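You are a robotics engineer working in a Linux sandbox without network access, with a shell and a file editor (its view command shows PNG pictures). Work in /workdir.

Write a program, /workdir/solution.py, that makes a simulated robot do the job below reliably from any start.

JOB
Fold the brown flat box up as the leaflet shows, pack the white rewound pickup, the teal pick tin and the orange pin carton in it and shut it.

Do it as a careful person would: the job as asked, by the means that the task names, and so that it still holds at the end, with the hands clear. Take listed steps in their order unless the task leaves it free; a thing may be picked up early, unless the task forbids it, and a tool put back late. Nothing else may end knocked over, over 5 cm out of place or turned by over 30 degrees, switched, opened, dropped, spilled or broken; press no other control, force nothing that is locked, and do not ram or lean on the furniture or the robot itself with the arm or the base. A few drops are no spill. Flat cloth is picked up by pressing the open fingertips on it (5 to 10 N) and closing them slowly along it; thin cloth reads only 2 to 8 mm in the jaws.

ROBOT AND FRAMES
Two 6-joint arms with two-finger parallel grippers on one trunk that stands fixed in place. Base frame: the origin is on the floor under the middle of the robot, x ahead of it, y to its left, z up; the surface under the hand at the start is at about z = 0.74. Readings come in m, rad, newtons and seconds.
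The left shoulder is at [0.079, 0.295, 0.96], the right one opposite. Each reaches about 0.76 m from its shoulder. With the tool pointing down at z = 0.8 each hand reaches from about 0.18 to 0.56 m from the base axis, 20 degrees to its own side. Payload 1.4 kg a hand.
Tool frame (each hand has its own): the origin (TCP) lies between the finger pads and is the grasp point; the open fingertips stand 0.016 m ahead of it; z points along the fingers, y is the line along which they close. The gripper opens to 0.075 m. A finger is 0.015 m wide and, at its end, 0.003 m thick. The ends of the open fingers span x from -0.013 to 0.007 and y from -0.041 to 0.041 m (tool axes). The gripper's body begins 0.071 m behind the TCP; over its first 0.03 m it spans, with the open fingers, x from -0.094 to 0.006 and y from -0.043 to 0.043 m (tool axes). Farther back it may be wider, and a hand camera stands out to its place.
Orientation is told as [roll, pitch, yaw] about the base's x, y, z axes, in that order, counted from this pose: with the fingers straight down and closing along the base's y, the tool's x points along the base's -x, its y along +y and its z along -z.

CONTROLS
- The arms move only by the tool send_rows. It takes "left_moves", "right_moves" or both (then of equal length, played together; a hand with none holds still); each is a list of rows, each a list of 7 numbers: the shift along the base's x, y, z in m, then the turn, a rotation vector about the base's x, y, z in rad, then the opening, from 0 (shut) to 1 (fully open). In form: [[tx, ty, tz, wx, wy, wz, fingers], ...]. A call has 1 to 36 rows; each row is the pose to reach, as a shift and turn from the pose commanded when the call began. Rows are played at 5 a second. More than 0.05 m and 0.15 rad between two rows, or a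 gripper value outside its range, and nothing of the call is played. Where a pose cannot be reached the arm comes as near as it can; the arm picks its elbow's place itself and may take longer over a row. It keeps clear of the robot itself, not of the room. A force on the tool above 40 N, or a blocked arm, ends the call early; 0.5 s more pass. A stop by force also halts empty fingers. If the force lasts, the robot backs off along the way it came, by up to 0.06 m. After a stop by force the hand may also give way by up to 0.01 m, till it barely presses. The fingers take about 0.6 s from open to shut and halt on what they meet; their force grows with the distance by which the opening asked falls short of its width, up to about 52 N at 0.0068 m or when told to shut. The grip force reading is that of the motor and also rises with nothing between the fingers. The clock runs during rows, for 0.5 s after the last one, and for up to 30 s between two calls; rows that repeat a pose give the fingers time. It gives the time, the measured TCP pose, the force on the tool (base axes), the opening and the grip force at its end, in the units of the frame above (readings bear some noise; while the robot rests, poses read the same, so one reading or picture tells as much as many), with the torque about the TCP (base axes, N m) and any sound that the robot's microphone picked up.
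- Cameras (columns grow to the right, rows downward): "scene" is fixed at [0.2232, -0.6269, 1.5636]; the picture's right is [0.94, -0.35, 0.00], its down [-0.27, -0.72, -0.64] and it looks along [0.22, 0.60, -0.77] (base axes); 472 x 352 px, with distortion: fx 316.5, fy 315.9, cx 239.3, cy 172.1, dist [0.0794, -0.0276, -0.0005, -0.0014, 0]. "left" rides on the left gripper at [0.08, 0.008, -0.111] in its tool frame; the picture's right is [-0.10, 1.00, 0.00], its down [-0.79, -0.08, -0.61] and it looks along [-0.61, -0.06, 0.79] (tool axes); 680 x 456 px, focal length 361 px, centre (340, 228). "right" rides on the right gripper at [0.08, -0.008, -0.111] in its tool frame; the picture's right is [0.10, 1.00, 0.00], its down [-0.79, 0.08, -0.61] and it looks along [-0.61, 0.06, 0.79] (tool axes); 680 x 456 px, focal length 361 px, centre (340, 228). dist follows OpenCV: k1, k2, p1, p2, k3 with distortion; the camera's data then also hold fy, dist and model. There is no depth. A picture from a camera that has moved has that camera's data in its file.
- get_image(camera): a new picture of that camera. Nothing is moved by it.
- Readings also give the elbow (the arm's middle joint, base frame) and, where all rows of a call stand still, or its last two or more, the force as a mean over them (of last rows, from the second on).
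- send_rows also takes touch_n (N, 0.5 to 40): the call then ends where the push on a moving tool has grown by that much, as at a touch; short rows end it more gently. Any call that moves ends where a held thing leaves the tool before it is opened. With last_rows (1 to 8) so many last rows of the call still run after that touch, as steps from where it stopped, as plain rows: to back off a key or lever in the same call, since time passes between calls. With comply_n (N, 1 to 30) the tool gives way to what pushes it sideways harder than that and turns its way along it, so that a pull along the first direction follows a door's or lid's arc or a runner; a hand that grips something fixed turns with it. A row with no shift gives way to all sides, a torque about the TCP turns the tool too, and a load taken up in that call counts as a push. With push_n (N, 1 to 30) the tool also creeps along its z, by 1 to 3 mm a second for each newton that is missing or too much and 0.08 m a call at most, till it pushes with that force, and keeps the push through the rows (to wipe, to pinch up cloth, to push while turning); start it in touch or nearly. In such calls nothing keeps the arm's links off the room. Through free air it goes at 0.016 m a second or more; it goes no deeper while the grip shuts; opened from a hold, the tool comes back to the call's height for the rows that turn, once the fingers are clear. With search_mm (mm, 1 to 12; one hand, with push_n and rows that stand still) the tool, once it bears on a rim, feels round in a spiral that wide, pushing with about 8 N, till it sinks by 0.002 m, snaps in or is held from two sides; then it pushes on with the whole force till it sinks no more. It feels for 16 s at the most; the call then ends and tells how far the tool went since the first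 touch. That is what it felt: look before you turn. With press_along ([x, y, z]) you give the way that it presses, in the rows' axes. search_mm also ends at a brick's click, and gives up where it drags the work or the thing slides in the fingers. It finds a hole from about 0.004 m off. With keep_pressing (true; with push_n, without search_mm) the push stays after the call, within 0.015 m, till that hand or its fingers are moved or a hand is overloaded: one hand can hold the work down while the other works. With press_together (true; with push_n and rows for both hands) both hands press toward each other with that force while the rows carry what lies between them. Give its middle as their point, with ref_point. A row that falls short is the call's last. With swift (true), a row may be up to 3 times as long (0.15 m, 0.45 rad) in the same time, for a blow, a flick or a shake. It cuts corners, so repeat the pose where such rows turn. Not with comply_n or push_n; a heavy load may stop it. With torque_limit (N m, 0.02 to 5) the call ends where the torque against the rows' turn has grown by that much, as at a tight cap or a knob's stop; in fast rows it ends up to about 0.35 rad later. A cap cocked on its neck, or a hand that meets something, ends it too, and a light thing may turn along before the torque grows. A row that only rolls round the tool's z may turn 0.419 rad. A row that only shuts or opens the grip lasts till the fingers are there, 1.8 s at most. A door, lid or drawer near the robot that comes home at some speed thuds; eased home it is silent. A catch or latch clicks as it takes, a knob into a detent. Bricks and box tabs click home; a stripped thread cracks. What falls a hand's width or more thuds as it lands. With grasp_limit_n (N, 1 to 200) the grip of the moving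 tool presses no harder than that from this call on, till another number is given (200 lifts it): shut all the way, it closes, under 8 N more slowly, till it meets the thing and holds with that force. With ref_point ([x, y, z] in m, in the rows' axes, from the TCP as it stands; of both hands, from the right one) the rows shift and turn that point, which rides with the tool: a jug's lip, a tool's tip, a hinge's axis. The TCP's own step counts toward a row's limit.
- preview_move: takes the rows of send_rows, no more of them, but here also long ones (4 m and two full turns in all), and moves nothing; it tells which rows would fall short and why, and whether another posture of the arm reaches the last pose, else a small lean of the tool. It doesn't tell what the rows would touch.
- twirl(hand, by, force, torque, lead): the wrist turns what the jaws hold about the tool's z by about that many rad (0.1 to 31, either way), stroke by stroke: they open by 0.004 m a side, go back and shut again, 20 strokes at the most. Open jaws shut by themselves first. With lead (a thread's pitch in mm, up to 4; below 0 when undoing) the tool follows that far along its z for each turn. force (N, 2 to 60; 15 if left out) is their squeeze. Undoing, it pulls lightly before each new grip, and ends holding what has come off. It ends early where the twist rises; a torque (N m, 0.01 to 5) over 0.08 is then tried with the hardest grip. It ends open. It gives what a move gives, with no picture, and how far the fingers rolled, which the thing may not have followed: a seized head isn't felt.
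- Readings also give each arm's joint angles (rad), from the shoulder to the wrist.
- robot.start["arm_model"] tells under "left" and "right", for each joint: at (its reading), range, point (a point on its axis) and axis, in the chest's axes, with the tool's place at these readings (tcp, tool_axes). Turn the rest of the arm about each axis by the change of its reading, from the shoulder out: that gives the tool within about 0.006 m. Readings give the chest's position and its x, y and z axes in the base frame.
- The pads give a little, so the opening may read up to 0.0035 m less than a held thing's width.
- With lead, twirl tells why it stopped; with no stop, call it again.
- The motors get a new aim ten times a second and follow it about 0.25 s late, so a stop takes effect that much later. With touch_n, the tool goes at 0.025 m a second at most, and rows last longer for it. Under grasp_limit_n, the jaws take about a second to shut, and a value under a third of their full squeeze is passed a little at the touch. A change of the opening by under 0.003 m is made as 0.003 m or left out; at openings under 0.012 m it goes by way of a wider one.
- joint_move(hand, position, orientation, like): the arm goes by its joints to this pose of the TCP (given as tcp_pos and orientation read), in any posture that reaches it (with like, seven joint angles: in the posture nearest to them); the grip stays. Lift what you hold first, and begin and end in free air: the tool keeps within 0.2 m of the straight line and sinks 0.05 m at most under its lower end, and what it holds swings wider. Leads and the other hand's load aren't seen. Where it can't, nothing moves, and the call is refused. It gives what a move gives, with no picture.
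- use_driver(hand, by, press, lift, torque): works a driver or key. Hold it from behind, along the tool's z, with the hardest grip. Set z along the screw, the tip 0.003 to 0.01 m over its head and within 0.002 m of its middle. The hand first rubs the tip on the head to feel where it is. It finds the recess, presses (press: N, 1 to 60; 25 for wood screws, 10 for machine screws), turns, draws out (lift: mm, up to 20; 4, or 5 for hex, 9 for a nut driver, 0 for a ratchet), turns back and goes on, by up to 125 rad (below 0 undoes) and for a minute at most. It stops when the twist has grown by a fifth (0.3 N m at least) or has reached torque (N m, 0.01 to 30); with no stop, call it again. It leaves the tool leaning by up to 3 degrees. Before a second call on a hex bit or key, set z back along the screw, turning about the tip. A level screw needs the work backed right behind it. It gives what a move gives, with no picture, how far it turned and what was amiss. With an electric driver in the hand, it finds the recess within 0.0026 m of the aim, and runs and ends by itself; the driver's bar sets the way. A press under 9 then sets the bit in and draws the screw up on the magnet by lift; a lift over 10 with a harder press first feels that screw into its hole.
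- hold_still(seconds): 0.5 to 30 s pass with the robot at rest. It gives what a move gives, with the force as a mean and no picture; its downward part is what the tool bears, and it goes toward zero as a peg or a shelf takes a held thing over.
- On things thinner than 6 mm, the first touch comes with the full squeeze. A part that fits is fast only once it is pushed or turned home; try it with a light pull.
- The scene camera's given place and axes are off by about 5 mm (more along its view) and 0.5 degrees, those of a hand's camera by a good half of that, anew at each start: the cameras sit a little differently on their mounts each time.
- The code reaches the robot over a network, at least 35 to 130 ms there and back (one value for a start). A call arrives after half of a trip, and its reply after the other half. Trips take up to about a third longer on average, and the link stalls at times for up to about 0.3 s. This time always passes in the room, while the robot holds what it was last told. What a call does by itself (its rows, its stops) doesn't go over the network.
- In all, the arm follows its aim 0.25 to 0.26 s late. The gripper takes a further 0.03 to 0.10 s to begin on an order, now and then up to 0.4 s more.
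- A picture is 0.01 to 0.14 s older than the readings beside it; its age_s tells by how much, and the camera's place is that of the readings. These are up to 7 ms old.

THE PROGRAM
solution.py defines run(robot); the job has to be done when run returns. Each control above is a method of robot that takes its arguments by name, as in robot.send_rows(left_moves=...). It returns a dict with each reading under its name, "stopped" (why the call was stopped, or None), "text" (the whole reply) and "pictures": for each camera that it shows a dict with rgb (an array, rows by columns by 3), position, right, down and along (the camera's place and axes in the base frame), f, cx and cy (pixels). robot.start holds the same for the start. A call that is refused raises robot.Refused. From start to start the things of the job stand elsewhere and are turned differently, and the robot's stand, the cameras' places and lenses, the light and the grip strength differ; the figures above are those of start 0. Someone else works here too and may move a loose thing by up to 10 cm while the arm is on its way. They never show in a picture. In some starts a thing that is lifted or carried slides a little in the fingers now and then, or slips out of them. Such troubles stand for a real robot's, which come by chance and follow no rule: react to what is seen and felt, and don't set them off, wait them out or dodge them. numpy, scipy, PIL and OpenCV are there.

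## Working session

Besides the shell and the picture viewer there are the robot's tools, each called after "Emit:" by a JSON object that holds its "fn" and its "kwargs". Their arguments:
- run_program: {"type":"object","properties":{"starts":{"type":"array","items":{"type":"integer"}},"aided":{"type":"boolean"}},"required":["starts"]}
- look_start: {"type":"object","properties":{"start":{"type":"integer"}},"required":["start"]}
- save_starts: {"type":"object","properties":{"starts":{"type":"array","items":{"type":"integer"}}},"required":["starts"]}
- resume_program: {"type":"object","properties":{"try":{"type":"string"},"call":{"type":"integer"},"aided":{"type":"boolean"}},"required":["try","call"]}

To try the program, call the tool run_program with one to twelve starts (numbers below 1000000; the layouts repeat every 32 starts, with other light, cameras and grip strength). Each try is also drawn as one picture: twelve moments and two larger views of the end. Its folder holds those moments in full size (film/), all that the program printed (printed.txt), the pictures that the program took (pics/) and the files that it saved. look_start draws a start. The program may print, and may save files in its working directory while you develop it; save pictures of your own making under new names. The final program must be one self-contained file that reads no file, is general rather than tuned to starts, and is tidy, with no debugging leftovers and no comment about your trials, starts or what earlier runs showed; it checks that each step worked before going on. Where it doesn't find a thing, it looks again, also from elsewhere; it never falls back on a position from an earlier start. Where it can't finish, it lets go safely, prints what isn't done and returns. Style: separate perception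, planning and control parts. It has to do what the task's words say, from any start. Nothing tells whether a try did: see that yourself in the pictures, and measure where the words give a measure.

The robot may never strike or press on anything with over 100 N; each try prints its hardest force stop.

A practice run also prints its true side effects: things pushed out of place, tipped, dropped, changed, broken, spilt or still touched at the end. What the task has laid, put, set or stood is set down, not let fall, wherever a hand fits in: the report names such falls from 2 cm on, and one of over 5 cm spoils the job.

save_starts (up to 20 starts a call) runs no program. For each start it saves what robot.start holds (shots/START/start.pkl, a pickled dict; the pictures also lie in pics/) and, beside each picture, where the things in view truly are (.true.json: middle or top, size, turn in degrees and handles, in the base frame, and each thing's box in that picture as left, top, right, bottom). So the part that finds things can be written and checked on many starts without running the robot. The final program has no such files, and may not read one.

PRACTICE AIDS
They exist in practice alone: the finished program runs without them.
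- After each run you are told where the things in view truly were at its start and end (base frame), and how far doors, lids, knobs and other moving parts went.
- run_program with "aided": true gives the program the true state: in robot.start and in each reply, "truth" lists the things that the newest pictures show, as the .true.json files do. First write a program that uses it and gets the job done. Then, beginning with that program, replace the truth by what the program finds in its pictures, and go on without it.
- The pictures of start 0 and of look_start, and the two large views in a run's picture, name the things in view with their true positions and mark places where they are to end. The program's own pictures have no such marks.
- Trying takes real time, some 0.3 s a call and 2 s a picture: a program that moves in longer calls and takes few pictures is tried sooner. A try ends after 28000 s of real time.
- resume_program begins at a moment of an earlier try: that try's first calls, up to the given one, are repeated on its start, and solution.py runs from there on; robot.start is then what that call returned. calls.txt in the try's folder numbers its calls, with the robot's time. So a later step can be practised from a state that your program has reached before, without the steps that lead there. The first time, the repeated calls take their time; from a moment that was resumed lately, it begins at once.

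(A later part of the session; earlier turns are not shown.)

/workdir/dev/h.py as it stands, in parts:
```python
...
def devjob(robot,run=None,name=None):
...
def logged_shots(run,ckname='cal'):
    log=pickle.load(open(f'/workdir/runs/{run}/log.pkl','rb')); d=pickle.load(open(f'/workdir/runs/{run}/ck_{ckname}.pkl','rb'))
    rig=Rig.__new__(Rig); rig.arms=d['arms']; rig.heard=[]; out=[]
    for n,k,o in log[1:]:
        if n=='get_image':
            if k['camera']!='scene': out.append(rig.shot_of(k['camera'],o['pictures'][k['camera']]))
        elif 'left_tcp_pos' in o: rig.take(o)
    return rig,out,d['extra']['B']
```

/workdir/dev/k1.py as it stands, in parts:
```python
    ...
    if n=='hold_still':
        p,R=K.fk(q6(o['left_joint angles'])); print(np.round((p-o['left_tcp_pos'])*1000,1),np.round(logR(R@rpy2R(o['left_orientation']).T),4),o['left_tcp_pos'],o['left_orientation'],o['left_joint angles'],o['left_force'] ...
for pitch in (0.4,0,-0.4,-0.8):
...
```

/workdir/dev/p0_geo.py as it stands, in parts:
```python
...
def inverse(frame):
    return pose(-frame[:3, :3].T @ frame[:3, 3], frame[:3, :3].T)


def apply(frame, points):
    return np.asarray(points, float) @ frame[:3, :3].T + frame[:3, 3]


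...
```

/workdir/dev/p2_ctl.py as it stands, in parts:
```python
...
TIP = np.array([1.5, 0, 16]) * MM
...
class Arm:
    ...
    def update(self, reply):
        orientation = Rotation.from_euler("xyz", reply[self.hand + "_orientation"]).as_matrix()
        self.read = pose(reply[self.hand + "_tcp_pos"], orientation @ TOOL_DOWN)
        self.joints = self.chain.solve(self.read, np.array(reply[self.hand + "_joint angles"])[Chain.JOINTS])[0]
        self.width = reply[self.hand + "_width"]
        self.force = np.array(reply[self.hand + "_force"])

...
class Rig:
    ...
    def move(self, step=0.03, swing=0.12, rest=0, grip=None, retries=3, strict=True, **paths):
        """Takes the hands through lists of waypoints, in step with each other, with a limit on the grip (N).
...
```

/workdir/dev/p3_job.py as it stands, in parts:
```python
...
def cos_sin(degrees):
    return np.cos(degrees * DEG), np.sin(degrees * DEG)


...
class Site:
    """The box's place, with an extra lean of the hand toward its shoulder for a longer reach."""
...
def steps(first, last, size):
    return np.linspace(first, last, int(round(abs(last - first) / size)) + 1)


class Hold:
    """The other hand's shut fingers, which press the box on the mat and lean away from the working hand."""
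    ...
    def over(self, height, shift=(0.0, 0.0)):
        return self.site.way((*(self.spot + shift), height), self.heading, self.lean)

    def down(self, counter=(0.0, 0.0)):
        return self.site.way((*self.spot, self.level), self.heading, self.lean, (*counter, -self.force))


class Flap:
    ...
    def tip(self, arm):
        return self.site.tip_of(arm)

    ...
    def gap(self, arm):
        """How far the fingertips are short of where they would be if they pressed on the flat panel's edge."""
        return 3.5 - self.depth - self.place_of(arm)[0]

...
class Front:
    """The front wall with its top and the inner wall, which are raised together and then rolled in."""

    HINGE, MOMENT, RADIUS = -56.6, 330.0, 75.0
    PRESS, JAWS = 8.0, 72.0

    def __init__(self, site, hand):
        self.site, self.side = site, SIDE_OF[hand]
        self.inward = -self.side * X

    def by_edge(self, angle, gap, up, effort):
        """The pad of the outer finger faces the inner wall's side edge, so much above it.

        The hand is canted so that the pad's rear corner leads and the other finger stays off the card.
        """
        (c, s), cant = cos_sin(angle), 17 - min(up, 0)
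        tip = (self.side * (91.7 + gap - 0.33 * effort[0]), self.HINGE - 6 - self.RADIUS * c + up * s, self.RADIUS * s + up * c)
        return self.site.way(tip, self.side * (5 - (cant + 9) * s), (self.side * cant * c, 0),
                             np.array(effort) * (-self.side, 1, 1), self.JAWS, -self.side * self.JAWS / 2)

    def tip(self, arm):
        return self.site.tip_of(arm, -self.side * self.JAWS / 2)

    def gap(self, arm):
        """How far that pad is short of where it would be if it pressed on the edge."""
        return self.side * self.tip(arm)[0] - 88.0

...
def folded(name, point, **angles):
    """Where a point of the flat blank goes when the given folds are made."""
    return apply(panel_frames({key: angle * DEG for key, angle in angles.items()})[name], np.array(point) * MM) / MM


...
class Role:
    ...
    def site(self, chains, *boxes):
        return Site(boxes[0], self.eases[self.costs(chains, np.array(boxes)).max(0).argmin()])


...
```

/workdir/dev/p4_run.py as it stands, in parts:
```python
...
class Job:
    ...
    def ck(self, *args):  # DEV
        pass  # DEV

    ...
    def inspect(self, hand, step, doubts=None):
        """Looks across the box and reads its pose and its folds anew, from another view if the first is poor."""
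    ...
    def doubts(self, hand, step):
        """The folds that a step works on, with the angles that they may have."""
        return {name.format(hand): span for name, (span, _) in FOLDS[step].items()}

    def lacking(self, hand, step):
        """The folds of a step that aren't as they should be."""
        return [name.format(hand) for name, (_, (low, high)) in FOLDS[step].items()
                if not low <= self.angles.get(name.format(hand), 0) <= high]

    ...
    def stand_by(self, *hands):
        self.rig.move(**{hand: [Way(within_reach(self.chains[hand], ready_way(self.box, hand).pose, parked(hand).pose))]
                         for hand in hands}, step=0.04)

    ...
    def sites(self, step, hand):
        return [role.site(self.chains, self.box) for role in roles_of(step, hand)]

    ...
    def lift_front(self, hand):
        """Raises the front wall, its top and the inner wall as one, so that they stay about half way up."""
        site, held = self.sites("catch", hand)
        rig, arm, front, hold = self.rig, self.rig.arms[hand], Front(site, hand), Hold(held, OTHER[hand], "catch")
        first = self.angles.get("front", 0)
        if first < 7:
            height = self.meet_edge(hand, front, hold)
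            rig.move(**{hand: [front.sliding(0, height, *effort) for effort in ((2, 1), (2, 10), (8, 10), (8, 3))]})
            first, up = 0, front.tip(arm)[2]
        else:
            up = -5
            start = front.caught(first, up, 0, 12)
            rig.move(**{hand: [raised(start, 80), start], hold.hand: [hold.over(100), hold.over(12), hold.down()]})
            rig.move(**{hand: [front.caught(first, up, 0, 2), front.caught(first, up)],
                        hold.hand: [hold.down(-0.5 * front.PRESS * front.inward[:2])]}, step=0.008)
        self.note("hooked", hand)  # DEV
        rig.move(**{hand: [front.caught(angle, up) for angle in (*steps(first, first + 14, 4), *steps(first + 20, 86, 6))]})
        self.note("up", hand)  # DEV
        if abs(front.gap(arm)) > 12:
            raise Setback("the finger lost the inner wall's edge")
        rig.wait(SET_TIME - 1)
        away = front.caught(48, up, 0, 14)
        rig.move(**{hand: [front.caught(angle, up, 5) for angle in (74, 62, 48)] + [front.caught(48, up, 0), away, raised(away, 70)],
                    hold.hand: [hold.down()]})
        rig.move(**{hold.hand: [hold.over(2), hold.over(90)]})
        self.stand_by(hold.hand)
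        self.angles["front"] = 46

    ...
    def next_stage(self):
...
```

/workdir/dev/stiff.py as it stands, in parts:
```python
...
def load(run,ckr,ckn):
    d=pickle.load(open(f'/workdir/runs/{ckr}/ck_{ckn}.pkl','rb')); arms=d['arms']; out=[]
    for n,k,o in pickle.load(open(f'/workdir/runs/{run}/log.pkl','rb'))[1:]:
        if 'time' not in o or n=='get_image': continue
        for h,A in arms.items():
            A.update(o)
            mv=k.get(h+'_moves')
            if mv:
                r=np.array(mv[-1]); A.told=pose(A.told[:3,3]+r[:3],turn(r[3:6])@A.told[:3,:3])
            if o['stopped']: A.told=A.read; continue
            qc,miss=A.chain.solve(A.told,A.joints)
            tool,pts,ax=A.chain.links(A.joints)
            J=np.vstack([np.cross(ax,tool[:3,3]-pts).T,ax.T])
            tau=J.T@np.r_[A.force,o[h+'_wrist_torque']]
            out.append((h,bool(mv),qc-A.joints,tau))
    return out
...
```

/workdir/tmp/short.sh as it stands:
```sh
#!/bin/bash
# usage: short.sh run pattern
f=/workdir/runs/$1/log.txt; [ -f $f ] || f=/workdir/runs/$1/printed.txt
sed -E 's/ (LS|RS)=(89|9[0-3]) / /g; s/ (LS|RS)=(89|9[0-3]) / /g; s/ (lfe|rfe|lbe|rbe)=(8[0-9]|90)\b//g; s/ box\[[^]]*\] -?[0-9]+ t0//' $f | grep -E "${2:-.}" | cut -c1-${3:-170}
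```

```bash
cd /workdir; cat > solution.py <<'E'
import sys; sys.path.insert(0,'/workdir/dev')
from h import *
import p4_run; p4_run.ATTEMPTS=2
@main
def run(robot):
    j=devjob(robot,'059_start23','catch6_0')
    j.angles.update({'left side':92,'right side':92})
    j.lift_front('left'); j.inspect('left','catch',j.doubts('left','catch'))
    if j.lacking('left','catch'): return
    j.stages.pop(0); j.ck('s5')
    while j.stages: j.next_stage()
    j.stand_by(*HANDS)
    print('DONE')
E
```

```text
(no output)
```

Emit:
{"fn": "resume_program", "kwargs": {"try": "059_start23", "call": 112, "aided": true}}

```text
start 23: the program ran to its end; ended at 349 s after 5 calls; force stops 0; side effects: flat box is still touched; picture: runs/070_start23/film.png
truly, at the start (base frame, m): brown flat box middle [0.388, -0.02, 0.741], turned -92.0 degrees; white rewound pickup middle [0.276, 0.185, 0.749], turned 19.0 degrees; brown flat box inside top [0.39, -0.02, 0.743], turned -92.0 degrees; teal pick tin middle [0.32, -0.238, 0.748], turned 25.0 degrees; orange pin carton middle [0.537, -0.254, 0.748], turned -43.0 degrees; brown flat box left front ear middle [0.311, 0.1, 0.741], turned to -0.0 degrees (shut 90.0, open 0.0); brown flat box inner wall middle [0.261, -0.016, 0.741], turned to -0.0 degrees (shut 90.0, open 0.0); brown flat box wall top middle [0.285, -0.017, 0.741], turned to -0.0 degrees (shut 90.0, open 0.0); brown flat box front wall middle [0.31, -0.018, 0.741], turned to -0.0 degrees (shut 90.0, open 0.0); brown flat box left side middle [0.392, 0.098, 0.741], turned to 0.0 degrees (shut 90.0, open 0.0); brown flat box right front ear middle [0.304, -0.136, 0.741], turned to -0.0 degrees (shut 90.0, open 0.0); brown flat box right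 side middle [0.384, -0.138, 0.741], turned to 0.0 degrees (shut 90.0, open 0.0); brown flat box left back ear middle [0.469, 0.095, 0.741], turned to 0.0 degrees (shut 90.0, open 0.0); brown flat box back wall middle [0.466, -0.023, 0.741], turned to -0.0 degrees (shut 90.0, open 0.0); brown flat box right back ear middle [0.462, -0.14, 0.741], turned to 0.0 degrees (shut 90.0, open 0.0); small valve middle [0.358, -0.379, 0.778], turned -90.0 degrees
truly, at the end (base frame, m): brown flat box middle [0.389, -0.022, 0.741], turned -90.0 degrees; white rewound pickup middle [0.276, 0.185, 0.749], turned 19.0 degrees; brown flat box inside top [0.391, -0.022, 0.743], turned -90.0 degrees; teal pick tin middle [0.32, -0.238, 0.748], turned 25.0 degrees; orange pin carton middle [0.537, -0.254, 0.748], turned -43.0 degrees; brown flat box right side middle [0.388, -0.117, 0.763], turned to 92.1 degrees (shut 90.0, open 0.0); brown flat box right front ear middle [0.334, -0.09, 0.762], turned to 87.9 degrees (shut 90.0, open 0.0); brown flat box right back ear middle [0.443, -0.094, 0.762], turned to 87.2 degrees (shut 90.0, open 0.0); brown flat box left front ear middle [0.335, 0.048, 0.762], turned to 86.8 degrees (shut 90.0, open 0.0); brown flat box back wall middle [0.468, -0.022, 0.741], turned to 0.2 degrees (shut 90.0, open 0.0); brown flat box front wall middle [0.311, -0.021, 0.742], turned to 0.6 degrees (shut 90.0, open 0.0); brown flat box left side middle [0.39, 0.074, 0.763], turned to 91.6 degrees (shut 90.0, open 0.0); brown flat box wall top middle [0.286, -0.021, 0.742], turned to 0.4 degrees (shut 90.0, open 0.0); brown flat box left back ear middle [0.446, 0.049, 0.762], turned to 82.9 degrees (shut 90.0, open 0.0); brown flat box inner wall middle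 [0.262, -0.021, 0.743], turned to 0.8 degrees (shut 90.0, open 0.0); brown flat box lid middle [0.54, -0.023, 0.742], turned to 0.1 degrees (shut 90.0, open 0.0)
truly, parts that move: brown flat box left front ear turns from 90 (shut) to 0 (open) degrees: -0 at the start, -0 to 86.8 on the way, 86.8 at the end; brown flat box inner wall turns from 90 (shut) to 0 (open) degrees: -0 at the start, -0 to 1.2 on the way, 0.8 at the end; brown flat box wall top turns from 90 (shut) to 0 (open) degrees: -0 at the start, -0.1 to 0.4 on the way, 0.4 at the end; brown flat box front wall turns from 90 (shut) to 0 (open) degrees: -0 at the start, -0 to 0.6 on the way, 0.6 at the end; brown flat box left side turns from 90 (shut) to 0 (open) degrees: 0 at the start, 0 to 92 on the way, 91.6 at the end; brown flat box right front ear turns from 90 (shut) to 0 (open) degrees: -0 at the start, -0 to 87.9 on the way, 87.9 at the end; brown flat box right side turns from 90 (shut) to 0 (open) degrees: 0 at the start, 0 to 92.1 on the way, 92.1 at the end; brown flat box left back ear turns from 90 (shut) to 0 (open) degrees: 0 at the start, 0 to 82.9 on the way, 82.9 at the end
GIVEUP the finger lost the inner wall's edge
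```

```bash
cd /workdir; tmp/short.sh 070_start23 . 200
```

```text
[114] 341s touch: IW=1 |l tip[-69.3, -141.1, 12.9] P[6.2, -2.2, -14.1] w71
[115] 343s push: IW=1 |l tip[-54.0, -137.3, 13.9] P[10.4, -1.2, -8.0] w72
[116] 345s hooked: IW=1 |l tip[-54.2, -136.9, 13.8] P[10.6, -1.2, -8.2] w72
[117] 349s up: FW=1 IW=1 |l tip[-25.2, -34.0, 81.3] P[0.1, 0.4, -2.2] w72
GIVEUP the finger lost the inner wall's edge
```

```bash
cd /workdir; cat > tmp/tr.py <<'E'
import sys; sys.path.insert(0,'/workdir/dev')
from h import *
from p3_job import *
run,ckr,ckn=sys.argv[1:4]
d=pickle.load(open(f'/workdir/runs/{ckr}/ck_{ckn}.pkl','rb')); B=d['extra']['B']; A=d['arms']['left']
L=pickle.load(open(f'/workdir/runs/{run}/log.pkl','rb'))
for n,k,o in L[1:int(sys.argv[4])]:
    if 'left_force' not in o: continue
    A.update(o); T=inverse(B)@A.tool; tr={t['name'].replace('brown flat box','').strip():t for t in o['truth']}
    c=T[:3,1]; 
    print(n,len(k.get('left_moves',[])),'tip',apply(T,TIP+A.width/2*Y)/MM,'w',round(A.width*1000,1),'lean',round(np.arcsin(-c[2])/DEG,1),'head',round(np.arctan2(-c[1],-c[0])/DEG,1),'tilt',round(np.arcsin(T[2,0])/DEG,1),'F',A.force@B[:3,:3],tr['']['centre'],tr['']['yaw'],[tr[k]['now'] for k in ('front wall','wall top','inner wall')])
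E
python tmp/tr.py 070_start23 059_start23 catch6_0 7;python tmp/tr.py 069_start23 059_start23 catch6_0 14; python tmp/tr.py 068_start23 059_start23 catch6_0 6
```

```text
send_rows 16 tip [-103.8 -138.1   11.7] w 71.8 lean 17.5 head -4.5 tilt 5.6 F [0.7 0.7 0.9] [0.389, -0.022, 0.741] -91.0 [0.1, -0.0, 1.2]
send_rows 5 tip [-103.3 -138.9    2. ] w 71.4 lean 17.8 head -3.7 tilt 6.7 F [-3.5  1.2 19.1] [0.389, -0.022, 0.741] -91.0 [0.1, -0.0, 1.2]
send_rows 6 tip [ -88.4 -134.7    3.1] w 72.2 lean 17.4 head -4.3 tilt 5.3 F [-7.9  2.4  8.5] [0.389, -0.022, 0.741] -91.0 [0.0, -0.1, 0.8]
send_rows 9 tip [ -88.6 -134.6    3. ] w 72.2 lean 17.4 head -3.9 tilt 5.5 F [-9.7 -1.8  4.6] [0.389, -0.022, 0.741] -91.0 [0.1, -0.1, 0.6]
send_rows 17 tip [-58.3 -47.4  77. ] w 71.8 lean 6.8 head 22.1 tilt 6.7 F [-2.7 -4.1  0.4] [0.389, -0.022, 0.741] -90.0 [0.6, 0.4, 0.8]
send_rows 16 tip [-102.3 -138.7   11.3] w 71.8 lean 16.4 head -1.5 tilt 6.5 F [-0.5 -0.3  2.1] [0.389, -0.022, 0.741] -91.0 [0.1, -0.0, 1.2]
send_rows 5 tip [-101.4 -139.4    1.9] w 71.4 lean 16.3 head -0.9 tilt 7.4 F [-3.6  1.3 19.6] [0.389, -0.022, 0.741] -91.0 [0.1, -0.0, 1.2]
send_rows 7 tip [ -88.3 -136.3    3.3] w 72.2 lean 16.3 head -1.1 tilt 6.7 F [-5.7  0.6  3.5] [0.389, -0.022, 0.741] -91.0 [0.1, -0.0, 1.1]
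send_rows 8 tip [ -88.  -136.1    3. ] w 72.2 lean 16.3 head -0.7 tilt 6.7 F [-7.8 -1.9  6.4] [0.389, -0.022, 0.741] -91.0 [0.1, -0.0, 0.9]
send_rows 5 tip [ -87.7 -133.2   24.7] w 72.5 lean 16.3 head -1.0 tilt 6.6 F [-7.6 -0.6 -4.8] [0.389, -0.022, 0.741] -90.0 [14.2, 4.7, 3.1]
send_rows 4 tip [-103.6 -138.3   10.6] w 71.8 lean 16.1 head -1.2 tilt 6.9 F [0.1 0.1 1.7] [0.389, -0.022, 0.741] -90.0 [0.3, 0.8, 0.8]
send_rows 7 tip [ -88.2 -135.9    3.5] w 72.2 lean 16.5 head -1.2 tilt 6.3 F [-5.8 -2.1 -1.7] [0.389, -0.022, 0.741] -90.0 [0.2, 0.7, 0.8]
send_rows 8 tip [ -88.1 -135.5    2.8] w 72.2 lean 16.0 head -0.8 tilt 6.9 F [-8.3 -1.4  6. ] [0.389, -0.022, 0.741] -90.0 [0.1, 0.7, 0.8]
send_rows 5 tip [ -87.5 -132.7   24.3] w 72.5 lean 16.1 head -1.0 tilt 6.7 F [-8.1 -2.6 -3.4] [0.389, -0.022, 0.741] -90.0 [14.9, 4.8, 3.1]
send_rows 4 tip [-104.  -137.1   12.3] w 71.8 lean 16.2 head -1.3 tilt 6.8 F [ 1.5  0.7 -0.9] [0.389, -0.022, 0.741] -90.0 [0.1, 0.8, 0.9]
send_rows 7 tip [ -88.9 -135.8    4.1] w 72.2 lean 16.8 head -7.4 tilt 4.9 F [-7.2 -2.   0.1] [0.389, -0.022, 0.741] -90.0 [0.8, 0.7, 0.9]
send_rows 8 tip [ -88.4 -135.5    3.2] w 72.2 lean 16.7 head -7.1 tilt 5.0 F [-1.7  4.8 -0.4] [0.389, -0.022, 0.741] -90.0 [0.1, 0.5, 0.7]
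send_rows 5 tip [ -87.9 -133.3   24.1] w 72.5 lean 16.8 head -7.2 tilt 4.8 F [-7.1 -0.9 -3.5] [0.389, -0.021, 0.741] -90.0 [14.7, 4.5, 2.9]
send_rows 18 tip [-102.  -136.1   12.4] w 71.8 lean 11.4 head 10.6 tilt 9.4 F [-2.  -3.5  1.4] [0.389, -0.022, 0.741] -91.0 [0.1, -0.0, 1.2]
send_rows 5 tip [-101.3 -137.9    2. ] w 71.8 lean 11.4 head 10.8 tilt 10.1 F [-3.   2.8 17.3] [0.389, -0.022, 0.741] -91.0 [0.1, -0.0, 1.2]
send_rows 7 tip [ -87.9 -137.1    3.3] w 72.2 lean 12.2 head 10.4 tilt 9.9 F [-7.1 -4.3  2.2] [0.389, -0.022, 0.741] -91.0 [0.2, -0.0, 1.2]
send_rows 8 tip [ -87.6 -137.     3.4] w 72.2 lean 11.9 head 11.1 tilt 9.7 F [-3.2  1.8  3. ] [0.389, -0.022, 0.741] -91.0 [0.2, -0.0, 0.9]
send_rows 5 tip [ -59.4 -124.8   30.3] w 71.8 lean 18.8 head 11.6 tilt 9.7 F [-0.6 -0.1 -1. ] [0.389, -0.022, 0.741] -91.0 [0.4, -0.0, 0.9]
```

```bash
cd /workdir; cat > solution.py <<'E'
import sys; sys.path.insert(0,'/workdir/dev')
from h import *
from p3_job import *
@main
def run(robot):
    j=devjob(robot,'059_start23','catch6_0'); rig=j.rig; hand='left'; arm=rig.arms[hand]
    j.angles.update({'left side':92,'right side':92})
    _,held=j.sites('catch',hand); hold=Hold(held,'right','catch'); site=Site(j.box); front=Front(site,hand)
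    def pr(tag):
        f=robot.truth; a=[f[k]['now'] for k in ('front wall','wall top','inner wall')]
        hgt=folded('inner',(0,-138,1.5),front=a[0],top=a[1],inner=a[2])
        print(' ',tag,a,f['']['yaw'],'tip',front.tip(arm),'card',round(hgt[2]-1.5,1),'F',arm.force@j.box[:3,:3])
    def way(g,a,z,p,down,lean,head,tilt): 
        c,s=cos_sin(a); l=min(a/4,3.3); lean=np.interp(a,[2,12],[lean,17])
        return site.way((-(91.7+g-.33*p),-62.6-75*c,z+75*s),head,(-lean,tilt),(p,l*s,l*c-down),72,36)
    k=(6,4,5)
    rig.move(left=[way(9,0,100,0,0,*k),way(9,0,12,0,0,*k)],right=[hold.over(100),hold.over(12)])
    rig.move(left=[way(9,0,-4,0,0,*k)],right=[hold.down()],step=.008); pr('touch')
    h=front.tip(arm)[2]
    for press,up,*k in ((8,0,6,4,5),(8,0,6,4,5),(8,0,6,0,5),(8,0,6,4,0),(8,0,6,10,-2),(5,0,6,4,5),(11,0,6,4,5),(8,0,10,4,5),(8,0,6,-4,5),(8,0,6,4,5)):
        print(press,up,k); down=9
        rig.move(left=[way(9,0,h+3,0,0,*k),way(9,0,h,0,1,*k),way(3,0,h,2,1,*k),way(0,0,h,6,1,*k),way(0,0,h,2,1,*k),way(0,0,h,2,down,*k),way(0,0,h,press,down,*k),way(0,0,h,press,3,*k)],right=[hold.down((-3,0))],step=.005); pr('met')
        if front.gap(arm)>-8:
            z0=front.tip(arm)[2]
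            for aa in ((0,3,6),(9,12,14)):
                rig.move(left=[way(0,a,z0,press,0,*k) for a in aa]); pr(f'a{a if 0 else aa[-1]}')
                if front.gap(arm)<-8: break
        rig.move(left=[way(0,14,h+2,0,0,*k),way(12,14,h+2,0,0,*k),way(12,0,h+10,0,0,*k)])
E
```

```text
(no output)
```

Emit:
{"fn": "resume_program", "kwargs": {"try": "059_start23", "call": 112, "aided": true}}

```text
start 23: the program ran to its end; ended at 420 s after 42 calls; force stops 0; side effects: flat box is still touched; picture: runs/071_start23/film.png
truly, at the start (base frame, m): brown flat box middle [0.388, -0.02, 0.741], turned -92.0 degrees; white rewound pickup middle [0.276, 0.185, 0.749], turned 19.0 degrees; brown flat box inside top [0.39, -0.02, 0.743], turned -92.0 degrees; teal pick tin middle [0.32, -0.238, 0.748], turned 25.0 degrees; orange pin carton middle [0.537, -0.254, 0.748], turned -43.0 degrees; brown flat box left front ear middle [0.311, 0.1, 0.741], turned to -0.0 degrees (shut 90.0, open 0.0); brown flat box inner wall middle [0.261, -0.016, 0.741], turned to -0.0 degrees (shut 90.0, open 0.0); brown flat box wall top middle [0.285, -0.017, 0.741], turned to -0.0 degrees (shut 90.0, open 0.0); brown flat box front wall middle [0.31, -0.018, 0.741], turned to -0.0 degrees (shut 90.0, open 0.0); brown flat box left side middle [0.392, 0.098, 0.741], turned to 0.0 degrees (shut 90.0, open 0.0); brown flat box right front ear middle [0.304, -0.136, 0.741], turned to -0.0 degrees (shut 90.0, open 0.0); brown flat box right side middle [0.384, -0.138, 0.741], turned to 0.0 degrees (shut 90.0, open 0.0); brown flat box left back ear middle [0.469, 0.095, 0.741], turned to 0.0 degrees (shut 90.0, open 0.0); brown flat box back wall middle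 [0.466, -0.023, 0.741], turned to -0.0 degrees (shut 90.0, open 0.0); brown flat box right back ear middle [0.462, -0.14, 0.741], turned to 0.0 degrees (shut 90.0, open 0.0); small valve middle [0.358, -0.379, 0.778], turned -90.0 degrees
truly, at the end (base frame, m): brown flat box middle [0.387, -0.02, 0.741], turned -89.0 degrees; white rewound pickup middle [0.276, 0.185, 0.749], turned 19.0 degrees; brown flat box inside top [0.389, -0.02, 0.743], turned -89.0 degrees; teal pick tin middle [0.32, -0.238, 0.748], turned 25.0 degrees; orange pin carton middle [0.537, -0.254, 0.748], turned -43.0 degrees; brown flat box right side middle [0.389, -0.116, 0.763], turned to 92.0 degrees (shut 90.0, open 0.0); brown flat box right front ear middle [0.334, -0.09, 0.762], turned to 87.8 degrees (shut 90.0, open 0.0); brown flat box right back ear middle [0.443, -0.09, 0.762], turned to 87.1 degrees (shut 90.0, open 0.0); brown flat box left front ear middle [0.332, 0.048, 0.762], turned to 86.7 degrees (shut 90.0, open 0.0); brown flat box inner wall middle [0.26, -0.022, 0.742], turned to 1.0 degrees (shut 90.0, open 0.0); brown flat box wall top middle [0.284, -0.022, 0.742], turned to 0.7 degrees (shut 90.0, open 0.0); brown flat box front wall middle [0.309, -0.021, 0.741], turned to 0.0 degrees (shut 90.0, open 0.0); brown flat box back wall middle [0.466, -0.019, 0.741], turned to 0.2 degrees (shut 90.0, open 0.0); brown flat box left back ear middle [0.443, 0.053, 0.762], turned to 82.8 degrees (shut 90.0, open 0.0); brown flat box left side middle [0.386, 0.076, 0.763], turned to 91.7 degrees (shut 90.0, open 0.0); brown flat box lid middle [0.539, -0.017, 0.742], turned to 0.0 degrees (shut 90.0, open 0.0)
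truly, parts that move: brown flat box left front ear turns from 90 (shut) to 0 (open) degrees: -0 at the start, -0 to 86.8 on the way, 86.7 at the end; brown flat box inner wall turns from 90 (shut) to 0 (open) degrees: -0 at the start, -0 to 3.2 on the way, 1 at the end; brown flat box wall top turns from 90 (shut) to 0 (open) degrees: -0 at the start, -0 to 4.7 on the way, 0.7 at the end; brown flat box front wall turns from 90 (shut) to 0 (open) degrees: -0 at the start, -0 to 14.7 on the way, 0 at the end; brown flat box left side turns from 90 (shut) to 0 (open) degrees: 0 at the start, 0 to 92 on the way, 91.7 at the end; brown flat box right front ear turns from 90 (shut) to 0 (open) degrees: -0 at the start, -0 to 87.9 on the way, 87.8 at the end; brown flat box right side turns from 90 (shut) to 0 (open) degrees: 0 at the start, 0 to 92.1 on the way, 92 at the end; brown flat box left back ear turns from 90 (shut) to 0 (open) degrees: 0 at the start, 0 to 82.9 on the way, 82.8 at the end
  a14 [14.7, 4.4, 2.7] -89.0 tip [ -85.8 -135.    23.1] card 24.9 F [-6.5 -1.9 -3.7]
```

```bash
cd /workdir; tmp/short.sh 071_start23 . 200
```

```text
  touch [0.1, -0.0, 1.2] -91.0 tip [-101.6 -138.     1.2] card 0.8 F [-1.6  0.9 17.4]
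8 0 [6, 4, 5]
  met [0.8, 0.1, 1.0] -91.0 tip [ -86.8 -137.     2.4] card 1.8 F [-5.4 -1.5  3.6]
  a6 [6.8, 1.3, 0.6] -91.0 tip [ -86.7 -136.9   12.3] card 10.8 F [-2.8 -0.4 -4.8]
  a14 [13.3, 4.6, 3.1] -91.0 tip [ -86.8 -134.7   23.3] card 23.3 F [-5.   0.  -2.8]
8 0 [6, 4, 5]
  met [0.5, 0.6, 0.8] -90.0 tip [ -86.4 -137.4    2.2] card 1.6 F [-6.8 -0.1  3.2]
  a6 [6.8, 1.3, 0.3] -90.0 tip [ -86.2 -137.1   12.1] card 10.7 F [-2.9  2.6 -3. ]
  a14 [13.5, 4.7, 3.1] -90.0 tip [ -86.8 -135.    23.9] card 23.6 F [-4.5  1.2 -4.4]
8 0 [6, 0, 5]
  met [0.2, 0.8, 0.8] -90.0 tip [ -86.7 -136.2    2.3] card 1.3 F [-7.5 -1.1  2.9]
  a6 [6.9, 1.5, 0.8] -90.0 tip [ -86.7 -135.4   11.6] card 11.2 F [-3.4  1.9 -2.8]
  a14 [13.7, 4.2, 2.7] -90.0 tip [ -86.9 -133.6   22. ] card 23.4 F [-7.  -0.8 -3.7]
8 0 [6, 4, 0]
  met [0.1, 0.6, 0.6] -90.0 tip [ -86.4 -135.5    2.1] card 0.9 F [-9.  -1.9  1.6]
  a6 [7.3, 1.4, 0.5] -90.0 tip [ -86.2 -134.7   11.9] card 11.5 F [-3.1  4.6 -3.7]
  a14 [13.3, 4.0, 2.5] -90.0 tip [ -86.9 -133.    21.6] card 22.6 F [-7.6 -2.  -3.1]
8 0 [6, 10, -2]
  met [0.2, 0.8, 0.9] -90.0 tip [ -86.5 -135.2    2.5] card 1.3 F [-2.7  4.6  2.1]
  a6 [5.9, 1.8, 1.1] -90.0 tip [ -86.3 -134.4   11.8] card 10.2 F [-3.2  3.  -2.1]
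  a14 [11.8, 4.5, 3.2] -90.0 tip [ -86.7 -132.4   23.3] card 21.2 F [-6.1 -1.4 -5.3]
5 0 [6, 4, 5]
  met [0.0, 0.6, 0.8] -90.0 tip [ -87.6 -138.1    2.3] card 0.8 F [-4.1 -3.6  5.3]
  a6 [6.1, 1.4, 0.8] -90.0 tip [ -87.4 -137.1   11.2] card 10.0 F [-1.   1.8 -2.3]
  a14 [13.0, 4.2, 2.7] -90.0 tip [ -87.6 -135.1   22. ] card 22.4 F [-6.1 -2.7 -3.1]
11 0 [6, 4, 5]
  met [0.2, 0.7, 0.8] -90.0 tip [ -85.3 -135.7    2.5] card 1.2 F [-8.3 -0.9  0.7]
  a6 [8.0, 1.4, 0.3] -90.0 tip [ -84.7 -135.2   13.1] card 12.4 F [-3.9  4.1 -4.9]
  a14 [14.7, 4.5, 2.8] -89.0 tip [ -85.5 -133.6   23.9] card 25.0 F [-6.1  1.  -3.8]
8 0 [10, 4, 5]
  met [0.1, 0.8, 0.9] -89.0 tip [ -86.2 -136.8    2.5] card 1.2 F [-3.7  1.5  7.3]
  a6 [7.1, 1.4, 0.9] -89.0 tip [ -85.7 -135.9   12.3] card 11.5 F [-3.2  5.6 -4.5]
  a14 [14.5, 4.3, 2.7] -89.0 tip [ -86.  -133.7   22.8] card 24.5 F [-6.3 -0.9 -4.3]
8 0 [6, -4, 5]
  met [0.1, 0.8, 0.9] -89.0 tip [ -86.7 -136.3    2.4] card 1.2 F [-8.  -0.8  2.7]
  a6 [7.7, 1.6, 0.9] -89.0 tip [ -86.3 -135.2   12.5] card 12.5 F [-6.7 -0.  -4.4]
  a14 [14.7, 4.1, 2.4] -89.0 tip [ -87.  -133.3   22. ] card 24.5 F [-4.9  0.7 -4.9]
8 0 [6, 4, 5]
  met [0.3, 0.9, 0.9] -89.0 tip [ -85.7 -138.     2.3] card 1.5 F [-5.2  1.4  2.6]
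  a6 [7.7, 1.6, 0.9] -89.0 tip [ -85.5 -137.2   12.8] card 12.5 F [-1.6  2.5 -4.3]
  a14 [14.7, 4.4, 2.7] -89.0 tip [ -85.8 -135.    23.1] card 24.9 F [-6.5 -1.9 -3.7]
```

```bash
cd /workdir
python - <<'E'
p='dev/p3_job.py'; s=open(p).read()
s=s.replace('''        The hand is canted so that the pad's rear corner leads and the other finger stays off the card.
        """
        (c, s), cant = cos_sin(angle), 17 - min(up, 0)''','''        The hand is nearly upright for the first bite; after that it is canted so that the other finger stays off the card.
        """
        (c, s), cant = cos_sin(angle), np.interp(angle, [2, 12], [6, 17]) - min(up, 0)''')
s=s.replace("self.side * (5 - (cant + 9) * s)","-self.side * (3 + cant * s)").replace("PRESS, JAWS = 8.0, 72.0","PRESS, JAWS = 7.0, 72.0").replace("[0] - 88.0","[0] - 87.0")
open(p,'w').write(s)
p='dev/p4_run.py'; s=open(p).read()
s=s.replace("((2, 1), (2, 10), (8, 10), (8, 3))","((2, 1), (2, 9), (front.PRESS, 9), (front.PRESS, 3))").replace("steps(first, first + 14, 4), *steps(first + 20, 86, 6)","steps(first, first + 15, 3), *steps(first + 21, 86, 6)")
open(p,'w').write(s)
E
cat > solution.py <<'E'
import sys; sys.path.insert(0,'/workdir/dev')
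from h import *
import p4_run; p4_run.ATTEMPTS=2
@main
def run(robot):
    j=devjob(robot,'059_start23','catch6_0')
    j.angles.update({'left side':92,'right side':92})
    j.lift_front('left'); j.inspect('left','catch',j.doubts('left','catch'))
    if j.lacking('left','catch'): return
    j.stages.pop(0); j.ck('s5')
    while j.stages: j.next_stage()
    j.stand_by(*HANDS)
    print('DONE')
E
```

```text
(no output)
```

Emit:
{"fn": "resume_program", "kwargs": {"try": "059_start23", "call": 112, "aided": true}}

```text
start 23: the program ran to its end; ended at 743 s after 177 calls; force stops 0; side effects: none; picture: runs/072_start23/film.png
truly, at the start (base frame, m): brown flat box middle [0.388, -0.02, 0.741], turned -92.0 degrees; white rewound pickup middle [0.276, 0.185, 0.749], turned 19.0 degrees; brown flat box inside top [0.39, -0.02, 0.743], turned -92.0 degrees; teal pick tin middle [0.32, -0.238, 0.748], turned 25.0 degrees; orange pin carton middle [0.537, -0.254, 0.748], turned -43.0 degrees; brown flat box left front ear middle [0.311, 0.1, 0.741], turned to -0.0 degrees (shut 90.0, open 0.0); brown flat box inner wall middle [0.261, -0.016, 0.741], turned to -0.0 degrees (shut 90.0, open 0.0); brown flat box wall top middle [0.285, -0.017, 0.741], turned to -0.0 degrees (shut 90.0, open 0.0); brown flat box front wall middle [0.31, -0.018, 0.741], turned to -0.0 degrees (shut 90.0, open 0.0); brown flat box left side middle [0.392, 0.098, 0.741], turned to 0.0 degrees (shut 90.0, open 0.0); brown flat box right front ear middle [0.304, -0.136, 0.741], turned to -0.0 degrees (shut 90.0, open 0.0); brown flat box right side middle [0.384, -0.138, 0.741], turned to 0.0 degrees (shut 90.0, open 0.0); brown flat box left back ear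 middle [0.469, 0.095, 0.741], turned to 0.0 degrees (shut 90.0, open 0.0); brown flat box back wall middle [0.466, -0.023, 0.741], turned to -0.0 degrees (shut 90.0, open 0.0); brown flat box right back ear middle [0.462, -0.14, 0.741], turned to 0.0 degrees (shut 90.0, open 0.0); small valve middle [0.358, -0.379, 0.778], turned -90.0 degrees
truly, at the end (base frame, m): brown flat box middle [0.234, -0.001, 0.741], turned -104.0 degrees; white rewound pickup middle [0.261, 0.051, 0.752], turned -14.0 degrees; brown flat box inside top [0.235, -0.002, 0.743], turned -104.0 degrees; teal pick tin middle [0.235, -0.052, 0.751], turned 92.0 degrees; orange pin carton middle [0.24, 0.004, 0.751], turned -14.0 degrees; brown flat box lid flap middle [0.325, -0.024, 0.877], turned to 67.6 degrees (shut 90.0, open 0.0); brown flat box right lid wing middle [0.296, -0.108, 0.822], turned to 101.0 degrees (shut 90.0, open 0.0); brown flat box left lid wing middle [0.338, 0.065, 0.822], turned to 101.4 degrees (shut 90.0, open 0.0); brown flat box lid middle [0.331, -0.025, 0.817], turned to 45.0 degrees (shut 90.0, open 0.0); brown flat box left side middle [0.256, 0.092, 0.763], turned to 91.0 degrees (shut 90.0, open 0.0); brown flat box left back ear middle [0.304, 0.056, 0.762], turned to 86.5 degrees (shut 90.0, open 0.0); brown flat box right back ear middle [0.269, -0.084, 0.762], turned to 87.5 degrees (shut 90.0, open 0.0); white power plug middle [0.377, 0.326, 0.745], turned 90.0 degrees; brown flat box back wall middle [0.306, -0.019, 0.754], turned to 35.2 degrees (shut 90.0, open 0.0); brown flat box right side middle [0.211, -0.094, 0.763], turned to 91.8 degrees (shut 90.0, open 0.0); brown flat box wall top middle [0.182, 0.012, 0.785], turned to 81.4 degrees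 (shut 90.0, open 0.0)
truly, parts that move: brown flat box left front ear turns from 90 (shut) to 0 (open) degrees: -0 at the start, -0 to 90.9 on the way, 89.6 at the end; brown flat box inner wall turns from 90 (shut) to 0 (open) degrees: -0 at the start, -0 to 109.5 on the way, 97.5 at the end; brown flat box wall top turns from 90 (shut) to 0 (open) degrees: -0 at the start, -0 to 99.1 on the way, 81.4 at the end; brown flat box front wall turns from 90 (shut) to 0 (open) degrees: -0 at the start, -0 to 90.6 on the way, 89.4 at the end; brown flat box left side turns from 90 (shut) to 0 (open) degrees: 0 at the start, 0 to 92 on the way, 91 at the end; brown flat box right front ear turns from 90 (shut) to 0 (open) degrees: -0 at the start, -0 to 91.1 on the way, 89.6 at the end; brown flat box right side turns from 90 (shut) to 0 (open) degrees: 0 at the start, 0 to 92.1 on the way, 91.8 at the end; brown flat box left back ear turns from 90 (shut) to 0 (open) degrees: 0 at the start, 0 to 96.9 on the way, 86.5 at the end
GIVEUP the step 'shut' fails
```

```bash
cd /workdir; tmp/short.sh 072_start23 . 200
```

```text
[114] 341s touch: IW=1 |l tip[-68.1, -135.4, 4.7] P[2.9, -1.7, -10.5] w71
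[115] 343s push: IW=1 |l tip[-51.2, -134.2, 6.4] P[7.4, -0.5, -7.2] w72
[116] 345s hooked: IW=1 |l tip[-51.4, -134.0, 6.0] P[7.7, -0.5, -7.3] w72
[117] 350s up: FW=89 top=5 IW=4 |l tip[-53.3, -48.2, 76.0] P[6.4, 2.1, -1.6] w72
  [123] fit catch l n164 s0.95 d[1.3, -1.1, 0.6] -0.1 FW?=51/48 LS=84/91
  [126] fit roll l n160 s0.95 d[0.3, -0.4, 0.4] -0.0 
roll left 0
[128] 378s rolled: lfe=91 rfe=91 FW=91 top=98 IW=11 |l tip[-38.3, -40.3, 35.6] P[-0.6, -0.8, -0.9] w47
[130] 382s r130: rfe=91 FW=91 top=99 IW=32 |l tip[-37.3, -42.6, 21.2] P[-0.2, -0.5, -2.2] w37
[132] 386s squeeze: FW=89 top=72 IW=100 BW=3 box[393, -23, 744] -90 t3 |l tip[-36.5, -47.0, 25.3] P[0.5, -1.6, 0.1] w12
[133] 388s squeeze: FW=90 top=71 IW=110 box[393, -23, 743] -91 t1 |l tip[-35.3, -50.8, 24.1] P[0.6, -0.3, -0.5] w8
[134] 390s latch 22: FW=90 top=81 IW=100 |l tip[-41.1, -56.6, 13.1] P[-0.2, -0.3, -15.3] w9 ['heard: click, click']
[135] 393s front: FW=89 top=81 IW=98 |l tip[-38.8, -52.6, 97.4] P[-0.3, -0.5, 2.9] w34 ['heard: click, click']
  [138] fit roll l n127 s0.87 d[0.8, 3.7, -1.3] -0.0 
  [141] fit wing l n228 s0.97 d[-2.8, -0.7, -1.3] -0.1 
wing left 0
[143] 406s touch: IW=98 |l tip[-134.5, 166.1, -1.4] P[0.6, 2.9, -4.4] w0
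[144] 408s push: IW=98 |l tip[-122.2, 163.1, -1.6] P[13.1, 1.4, -6.2] w0
[145] 411s caught: IW=98 lw=66 |l tip[-104.1, 167.1, 28.4] P[12.5, 2.2, -10.1] w0
[146] 419s peak: IW=98 lw=172 |l tip[-63.0, 161.5, 0.7] P[0.6, -0.7, -9.0] w0
  [152] fit wing l n254 s0.98 d[0.0, 1.4, -1.4] 0.2 lw?=102/101
  [155] fit wing r n228 s0.95 d[1.1, -0.2, -1.3] 0.1 
wing right 0
[157] 449s touch: IW=98 lw=101 |r tip[137.1, 163.4, -1.5] P[-1.1, 0.6, -1.2] w0
[158] 451s push: IW=98 lw=101 |r tip[121.5, 160.7, -1.9] P[-12.4, 1.3, -5.3] w0
[159] 454s caught: IW=98 lw=101 rw=31 |r tip[115.6, 160.9, 17.3] P[-14.3, -2.0, 0.7] w0
[160] 462s peak: lw=101 rw=172 |r tip[67.6, 160.4, 0.3] P[-2.2, -0.8, -8.8] w0
  [166] fit wing r n248 s0.97 d[1.8, 1.4, -1.3] -0.4 rw?=103/102
  [169] fit back r n264 s0.99 d[-0.1, 0.1, -0.8] 0.1 rw=107/102
back right 0
[174] 497s wing held: FW=90 top=81 IW=100 rw=98 |r tip[91.5, 161.3, 13.8] P[-1.0, -0.5, 2.6] w3
[175] 501s up: FW=90 top=82 IW=99 lid=-2 rw=97 box[389, -28, 744] -94 t2 |r tip[91.2, 20.0, 101.8] P[-2.6, -15.3, 7.8] w3
[178] 509s let go: FW=90 top=82 IW=99 BW=46 rw=99 box[397, -25, 743] -90 t1 |r tip[82.0, 50.2, 142.9] P[-0.9, -2.4, 3.4] w30
  [180] fit back r n197 s0.90 d[0.3, 4.6, -0.8] 0.7 BW?=42/46 rw=111/99
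[182] 525s pinched: FW=90 top=82 IW=99 BW=39 lid=4 flap=47 rw=99 |r tip[43.6, 161.5, 106.7] P[5.6, -4.2, 8.5] w3
[183] 528s peak: FW=90 top=82 IW=99 BW=29 lid=4 flap=118 rw=98 |r tip[43.6, 169.5, 82.0] P[-10.3, 17.2, -10.7] w3
[185] 535s flap: FW=90 top=82 IW=99 BW=38 lid=1 flap=67 rw=98 |r tip[83.4, 144.6, 145.8] P[3.3, -5.6, 6.1] w20
  [189] fit back r n233 s1.00 d[-1.1, -2.0, -1.3] -0.2 BW?=34/38 lid?=6/1 flap?=65/67 rw=118/98
carton right [-1.8  3.7]
[196] 562s picked: BW=38 lid=1 flap=67 rw=98 |r tip[234.3, 139.3, -0.2] P[-0.1, 0.8, 0.9] w0
carton: the jaws didn't shut on it as they should
[196] 562s setback: BW=38 lid=1 flap=67 rw=98 |l tip[-340.9, -97.9, 199.1] P[-0.0, 0.2, 0.2] w0 |r tip[234.3, 139.3, -0.2] P[-0.1, 0.8, 0.9] w0
carton right [-1.9  0.4]
[210] 584s picked: BW=38 lid=1 flap=67 rw=98 |r tip[295.0, 177.0, -0.1] P[-0.1, 0.4, 1.6] w33
[211] 588s over: FW=89 top=81 IW=98 BW=38 lid=1 lw=101 |r tip[-10.8, 1.4, 61.9] P[-0.2, -0.4, 2.8] w33
[213] 591s put: FW=89 top=81 IW=98 BW=38 lid=1 lw=101 |r tip[-8.0, 0.3, 4.3] P[-0.9, 0.7, -0.8] w33
  [216] fit side r n175 s0.90 d[-0.9, 1.7, -0.7] -0.2 rw=107/98
[216] 597s packed: FW=89 top=81 IW=98 BW=39 flap=67 rw=98 |r tip[73.5, -2.3, 145.6] P[-1.6, -2.5, 9.4] w0
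  in box carton [-8.  -3.2] 88.62159307797714 0.9093430886201616
tin right [ 0.4 -0.5]
[226] 614s picked: FW=89 top=81 IW=98 |r tip[217.9, -76.0, 0.7] P[-0.4, 0.8, 6.9] w47
[227] 618s over: FW=89 top=81 IW=98 BW=39 rw=98 |r tip[48.7, 3.1, 58.4] P[-1.2, -1.4, 6.3] w47
[229] 620s put: FW=89 top=81 IW=98 BW=39 rw=98 |r tip[48.4, 1.4, 3.0] P[-1.2, -1.6, 5.4] w47
  [232] fit side r n148 s0.89 d[0.2, 0.1, -1.1] -0.2 rw=109/98
[232] 625s packed: FW=89 top=81 IW=98 BW=39 flap=67 rw=98 |r tip[73.3, -1.1, 146.0] P[-1.6, -2.2, 9.2] w36
  in box tin [47.7  3.3] -94.76428477386837 0.7922104786720388
pickup left [1.3 1.2]
[242] 642s picked: FW=89 top=81 IW=98 |l tip[-206.6, -122.0, 4.0] P[0.0, -0.1, -3.4] w18
[243] 645s over: FW=89 top=81 IW=98 BW=39 lw=101 |l tip[-55.3, 7.2, 63.1] P[0.2, 0.5, -4.6] w18
[245] 648s put: FW=89 top=81 IW=98 BW=39 lw=101 |l tip[-56.3, 6.5, 5.3] P[-0.0, 0.5, -3.1] w18
  [248] fit side l n175 s0.87 d[0.9, -3.0, -0.2] -0.1 
  in box pickup [-54.4   8.6] 89.62565209701438 0.6052237848898199
  in box pickup [-54.3   8.7] 89.71801582012006 0.854053919107144
[248] 654s packed: FW=89 top=81 IW=98 BW=39 flap=67 lw=101 |l tip[-71.9, 4.1, 149.0] P[0.7, -0.2, -0.3] w0
  [251] fit shut l n238 s0.98 d[-0.5, 0.5, -2.3] 0.0 lw=111/101
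shut left 0
[254] 668s over: top=81 IW=98 BW=80 lid=4 flap=81 lw=101 rw=98 |l tip[-12.7, -28.1, 83.1] P[1.1, -1.8, -2.0] w75 |r tip[116.3, -67.9, 16.0] P[-2.4, 1.5, -2.9] w0
[255] 670s bent -6.7 1.5: top=81 BW=81 lid=7 flap=91 lw=101 rw=98 |l tip[-13.1, -5.4, 77.5] P[1.4, 0.7, -2.6] w44
[256] 671s bent -3.5 0.2: top=81 BW=82 lid=7 flap=93 lw=101 rw=98 |l tip[-13.3, -8.6, 75.9] P[0.3, -1.0, -0.1] w44
[257] 672s bent -10.7 -0.5: top=81 BW=82 lid=14 flap=103 lw=101 rw=98 |l tip[-12.8, -5.9, 72.1] P[2.2, -2.1, -5.4] w44
[258] 673s bent -3.0 -2.0: top=81 BW=61 lid=49 flap=89 lw=101 rw=98 |l tip[-13.4, -14.9, 62.0] P[1.8, -2.2, -3.6] w44
[259] 674s bent -4.4 -2.0: top=81 BW=53 lid=63 flap=88 lw=101 rw=98 |l tip[-12.5, -14.4, 55.7] P[0.4, -3.6, -0.5] w44
[260] 674s dipped -5.8: top=81 BW=50 lid=70 flap=88 lw=101 rw=98 |l tip[-12.2, -13.5, 52.4] P[0.2, -4.6, -0.6] w44
[261] 677s peeled: top=81 BW=40 lid=63 flap=86 lw=101 rw=98 |l tip[-12.1, -13.3, 54.2] P[0.5, -5.6, -1.7] w60
[263] 680s pressed: top=81 IW=98 BW=14 lid=80 flap=85 lw=101 rw=98 box[315, -10, 742] -98 t1 |l tip[-13.3, -18.4, 43.0] P[-1.3, -4.5, -1.5] w63
[265] 689s shut: top=81 BW=42 lid=48 flap=67 lw=101 rw=98 |l tip[-14.3, -30.6, 116.1] P[0.7, -0.6, 1.5] w63
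  [268] fit shut l n232 s0.93 d[-18.5, -89.6, -3.1] -8.2 BW?=32/35 lid?=48/45 flap?=110/67 lw=92/101
shut: not as it should be: back, lid
  [271] fit shut r n225 s0.99 d[0.4, 0.3, -0.1] 0.3 BW?=34/35 lid?=46/45 flap?=64/67 rw=89/98
shut right 1
[274] 715s over: rbe=92 FW=90 top=81 IW=98 BW=64 lid=64 flap=67 lw=104 rw=99 |r tip[7.5, -2.8, 86.1] P[1.6, -11.3, 4.4] w75 |l tip[-92.4, -59.8, 42.7] P[9.6, 2.3, -26.0] w0
[275] 719s bent -4.8 1.5: rbe=97 FW=90 top=81 IW=98 BW=66 lid=63 flap=101 lw=104 rw=99 |r tip[8.7, 17.3, 96.6] P[3.4, 1.4, 4.4] w51
[276] 719s bent -3.8 0.5: rbe=97 FW=90 top=81 IW=98 BW=66 lid=63 flap=101 lw=104 rw=99 |r tip[9.1, 16.3, 96.9] P[3.8, 0.8, 4.9] w51
[277] 721s bent -25.8 -0.2: rbe=100 FW=90 top=81 IW=98 BW=67 lid=63 flap=106 lw=105 rw=100 |r tip[5.8, 13.8, 70.3] P[2.6, -11.4, 4.3] w52
[278] 722s bent -25.9 -2.0: rbe=101 FW=90 top=81 IW=98 BW=67 lid=62 flap=95 lw=106 rw=100 |r tip[5.9, 12.8, 67.4] P[2.5, -14.3, 3.6] w52
[279] 723s bent -26.6 -2.0: rbe=102 FW=90 top=81 IW=98 BW=68 lid=62 flap=68 lw=106 rw=100 |r tip[5.5, 12.8, 65.6] P[2.5, -15.8, 1.8] w52
[280] 724s dipped -27.1: rbe=104 FW=90 top=81 IW=98 BW=69 lid=62 flap=68 lw=106 rw=100 |r tip[4.8, 12.9, 63.4] P[1.9, -15.4, -0.8] w52
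[281] 726s peeled: rbe=104 FW=90 top=81 IW=98 BW=70 lid=62 flap=68 lw=106 rw=101 |r tip[4.8, 9.9, 58.2] P[2.7, -14.5, 3.3] w67
[283] 729s pressed: FW=89 top=81 IW=98 BW=55 lid=68 flap=85 lw=105 rw=101 |r tip[6.2, 26.5, 51.0] P[2.5, -16.1, 3.0] w63
   resumed 5
[286] 738s shut: top=81 IW=98 BW=45 lid=49 flap=68 lw=101 rw=101 |r tip[12.4, -21.3, 117.8] P[0.6, -0.5, 2.2] w62
  [289] fit shut r n143 s0.70 d[10.2, -41.5, -0.8] -4.8 BW?=81/35 lid?=71/45 flap?=51/68
shut: not as it should be: back, lid
GIVEUP the step 'shut' fails
```

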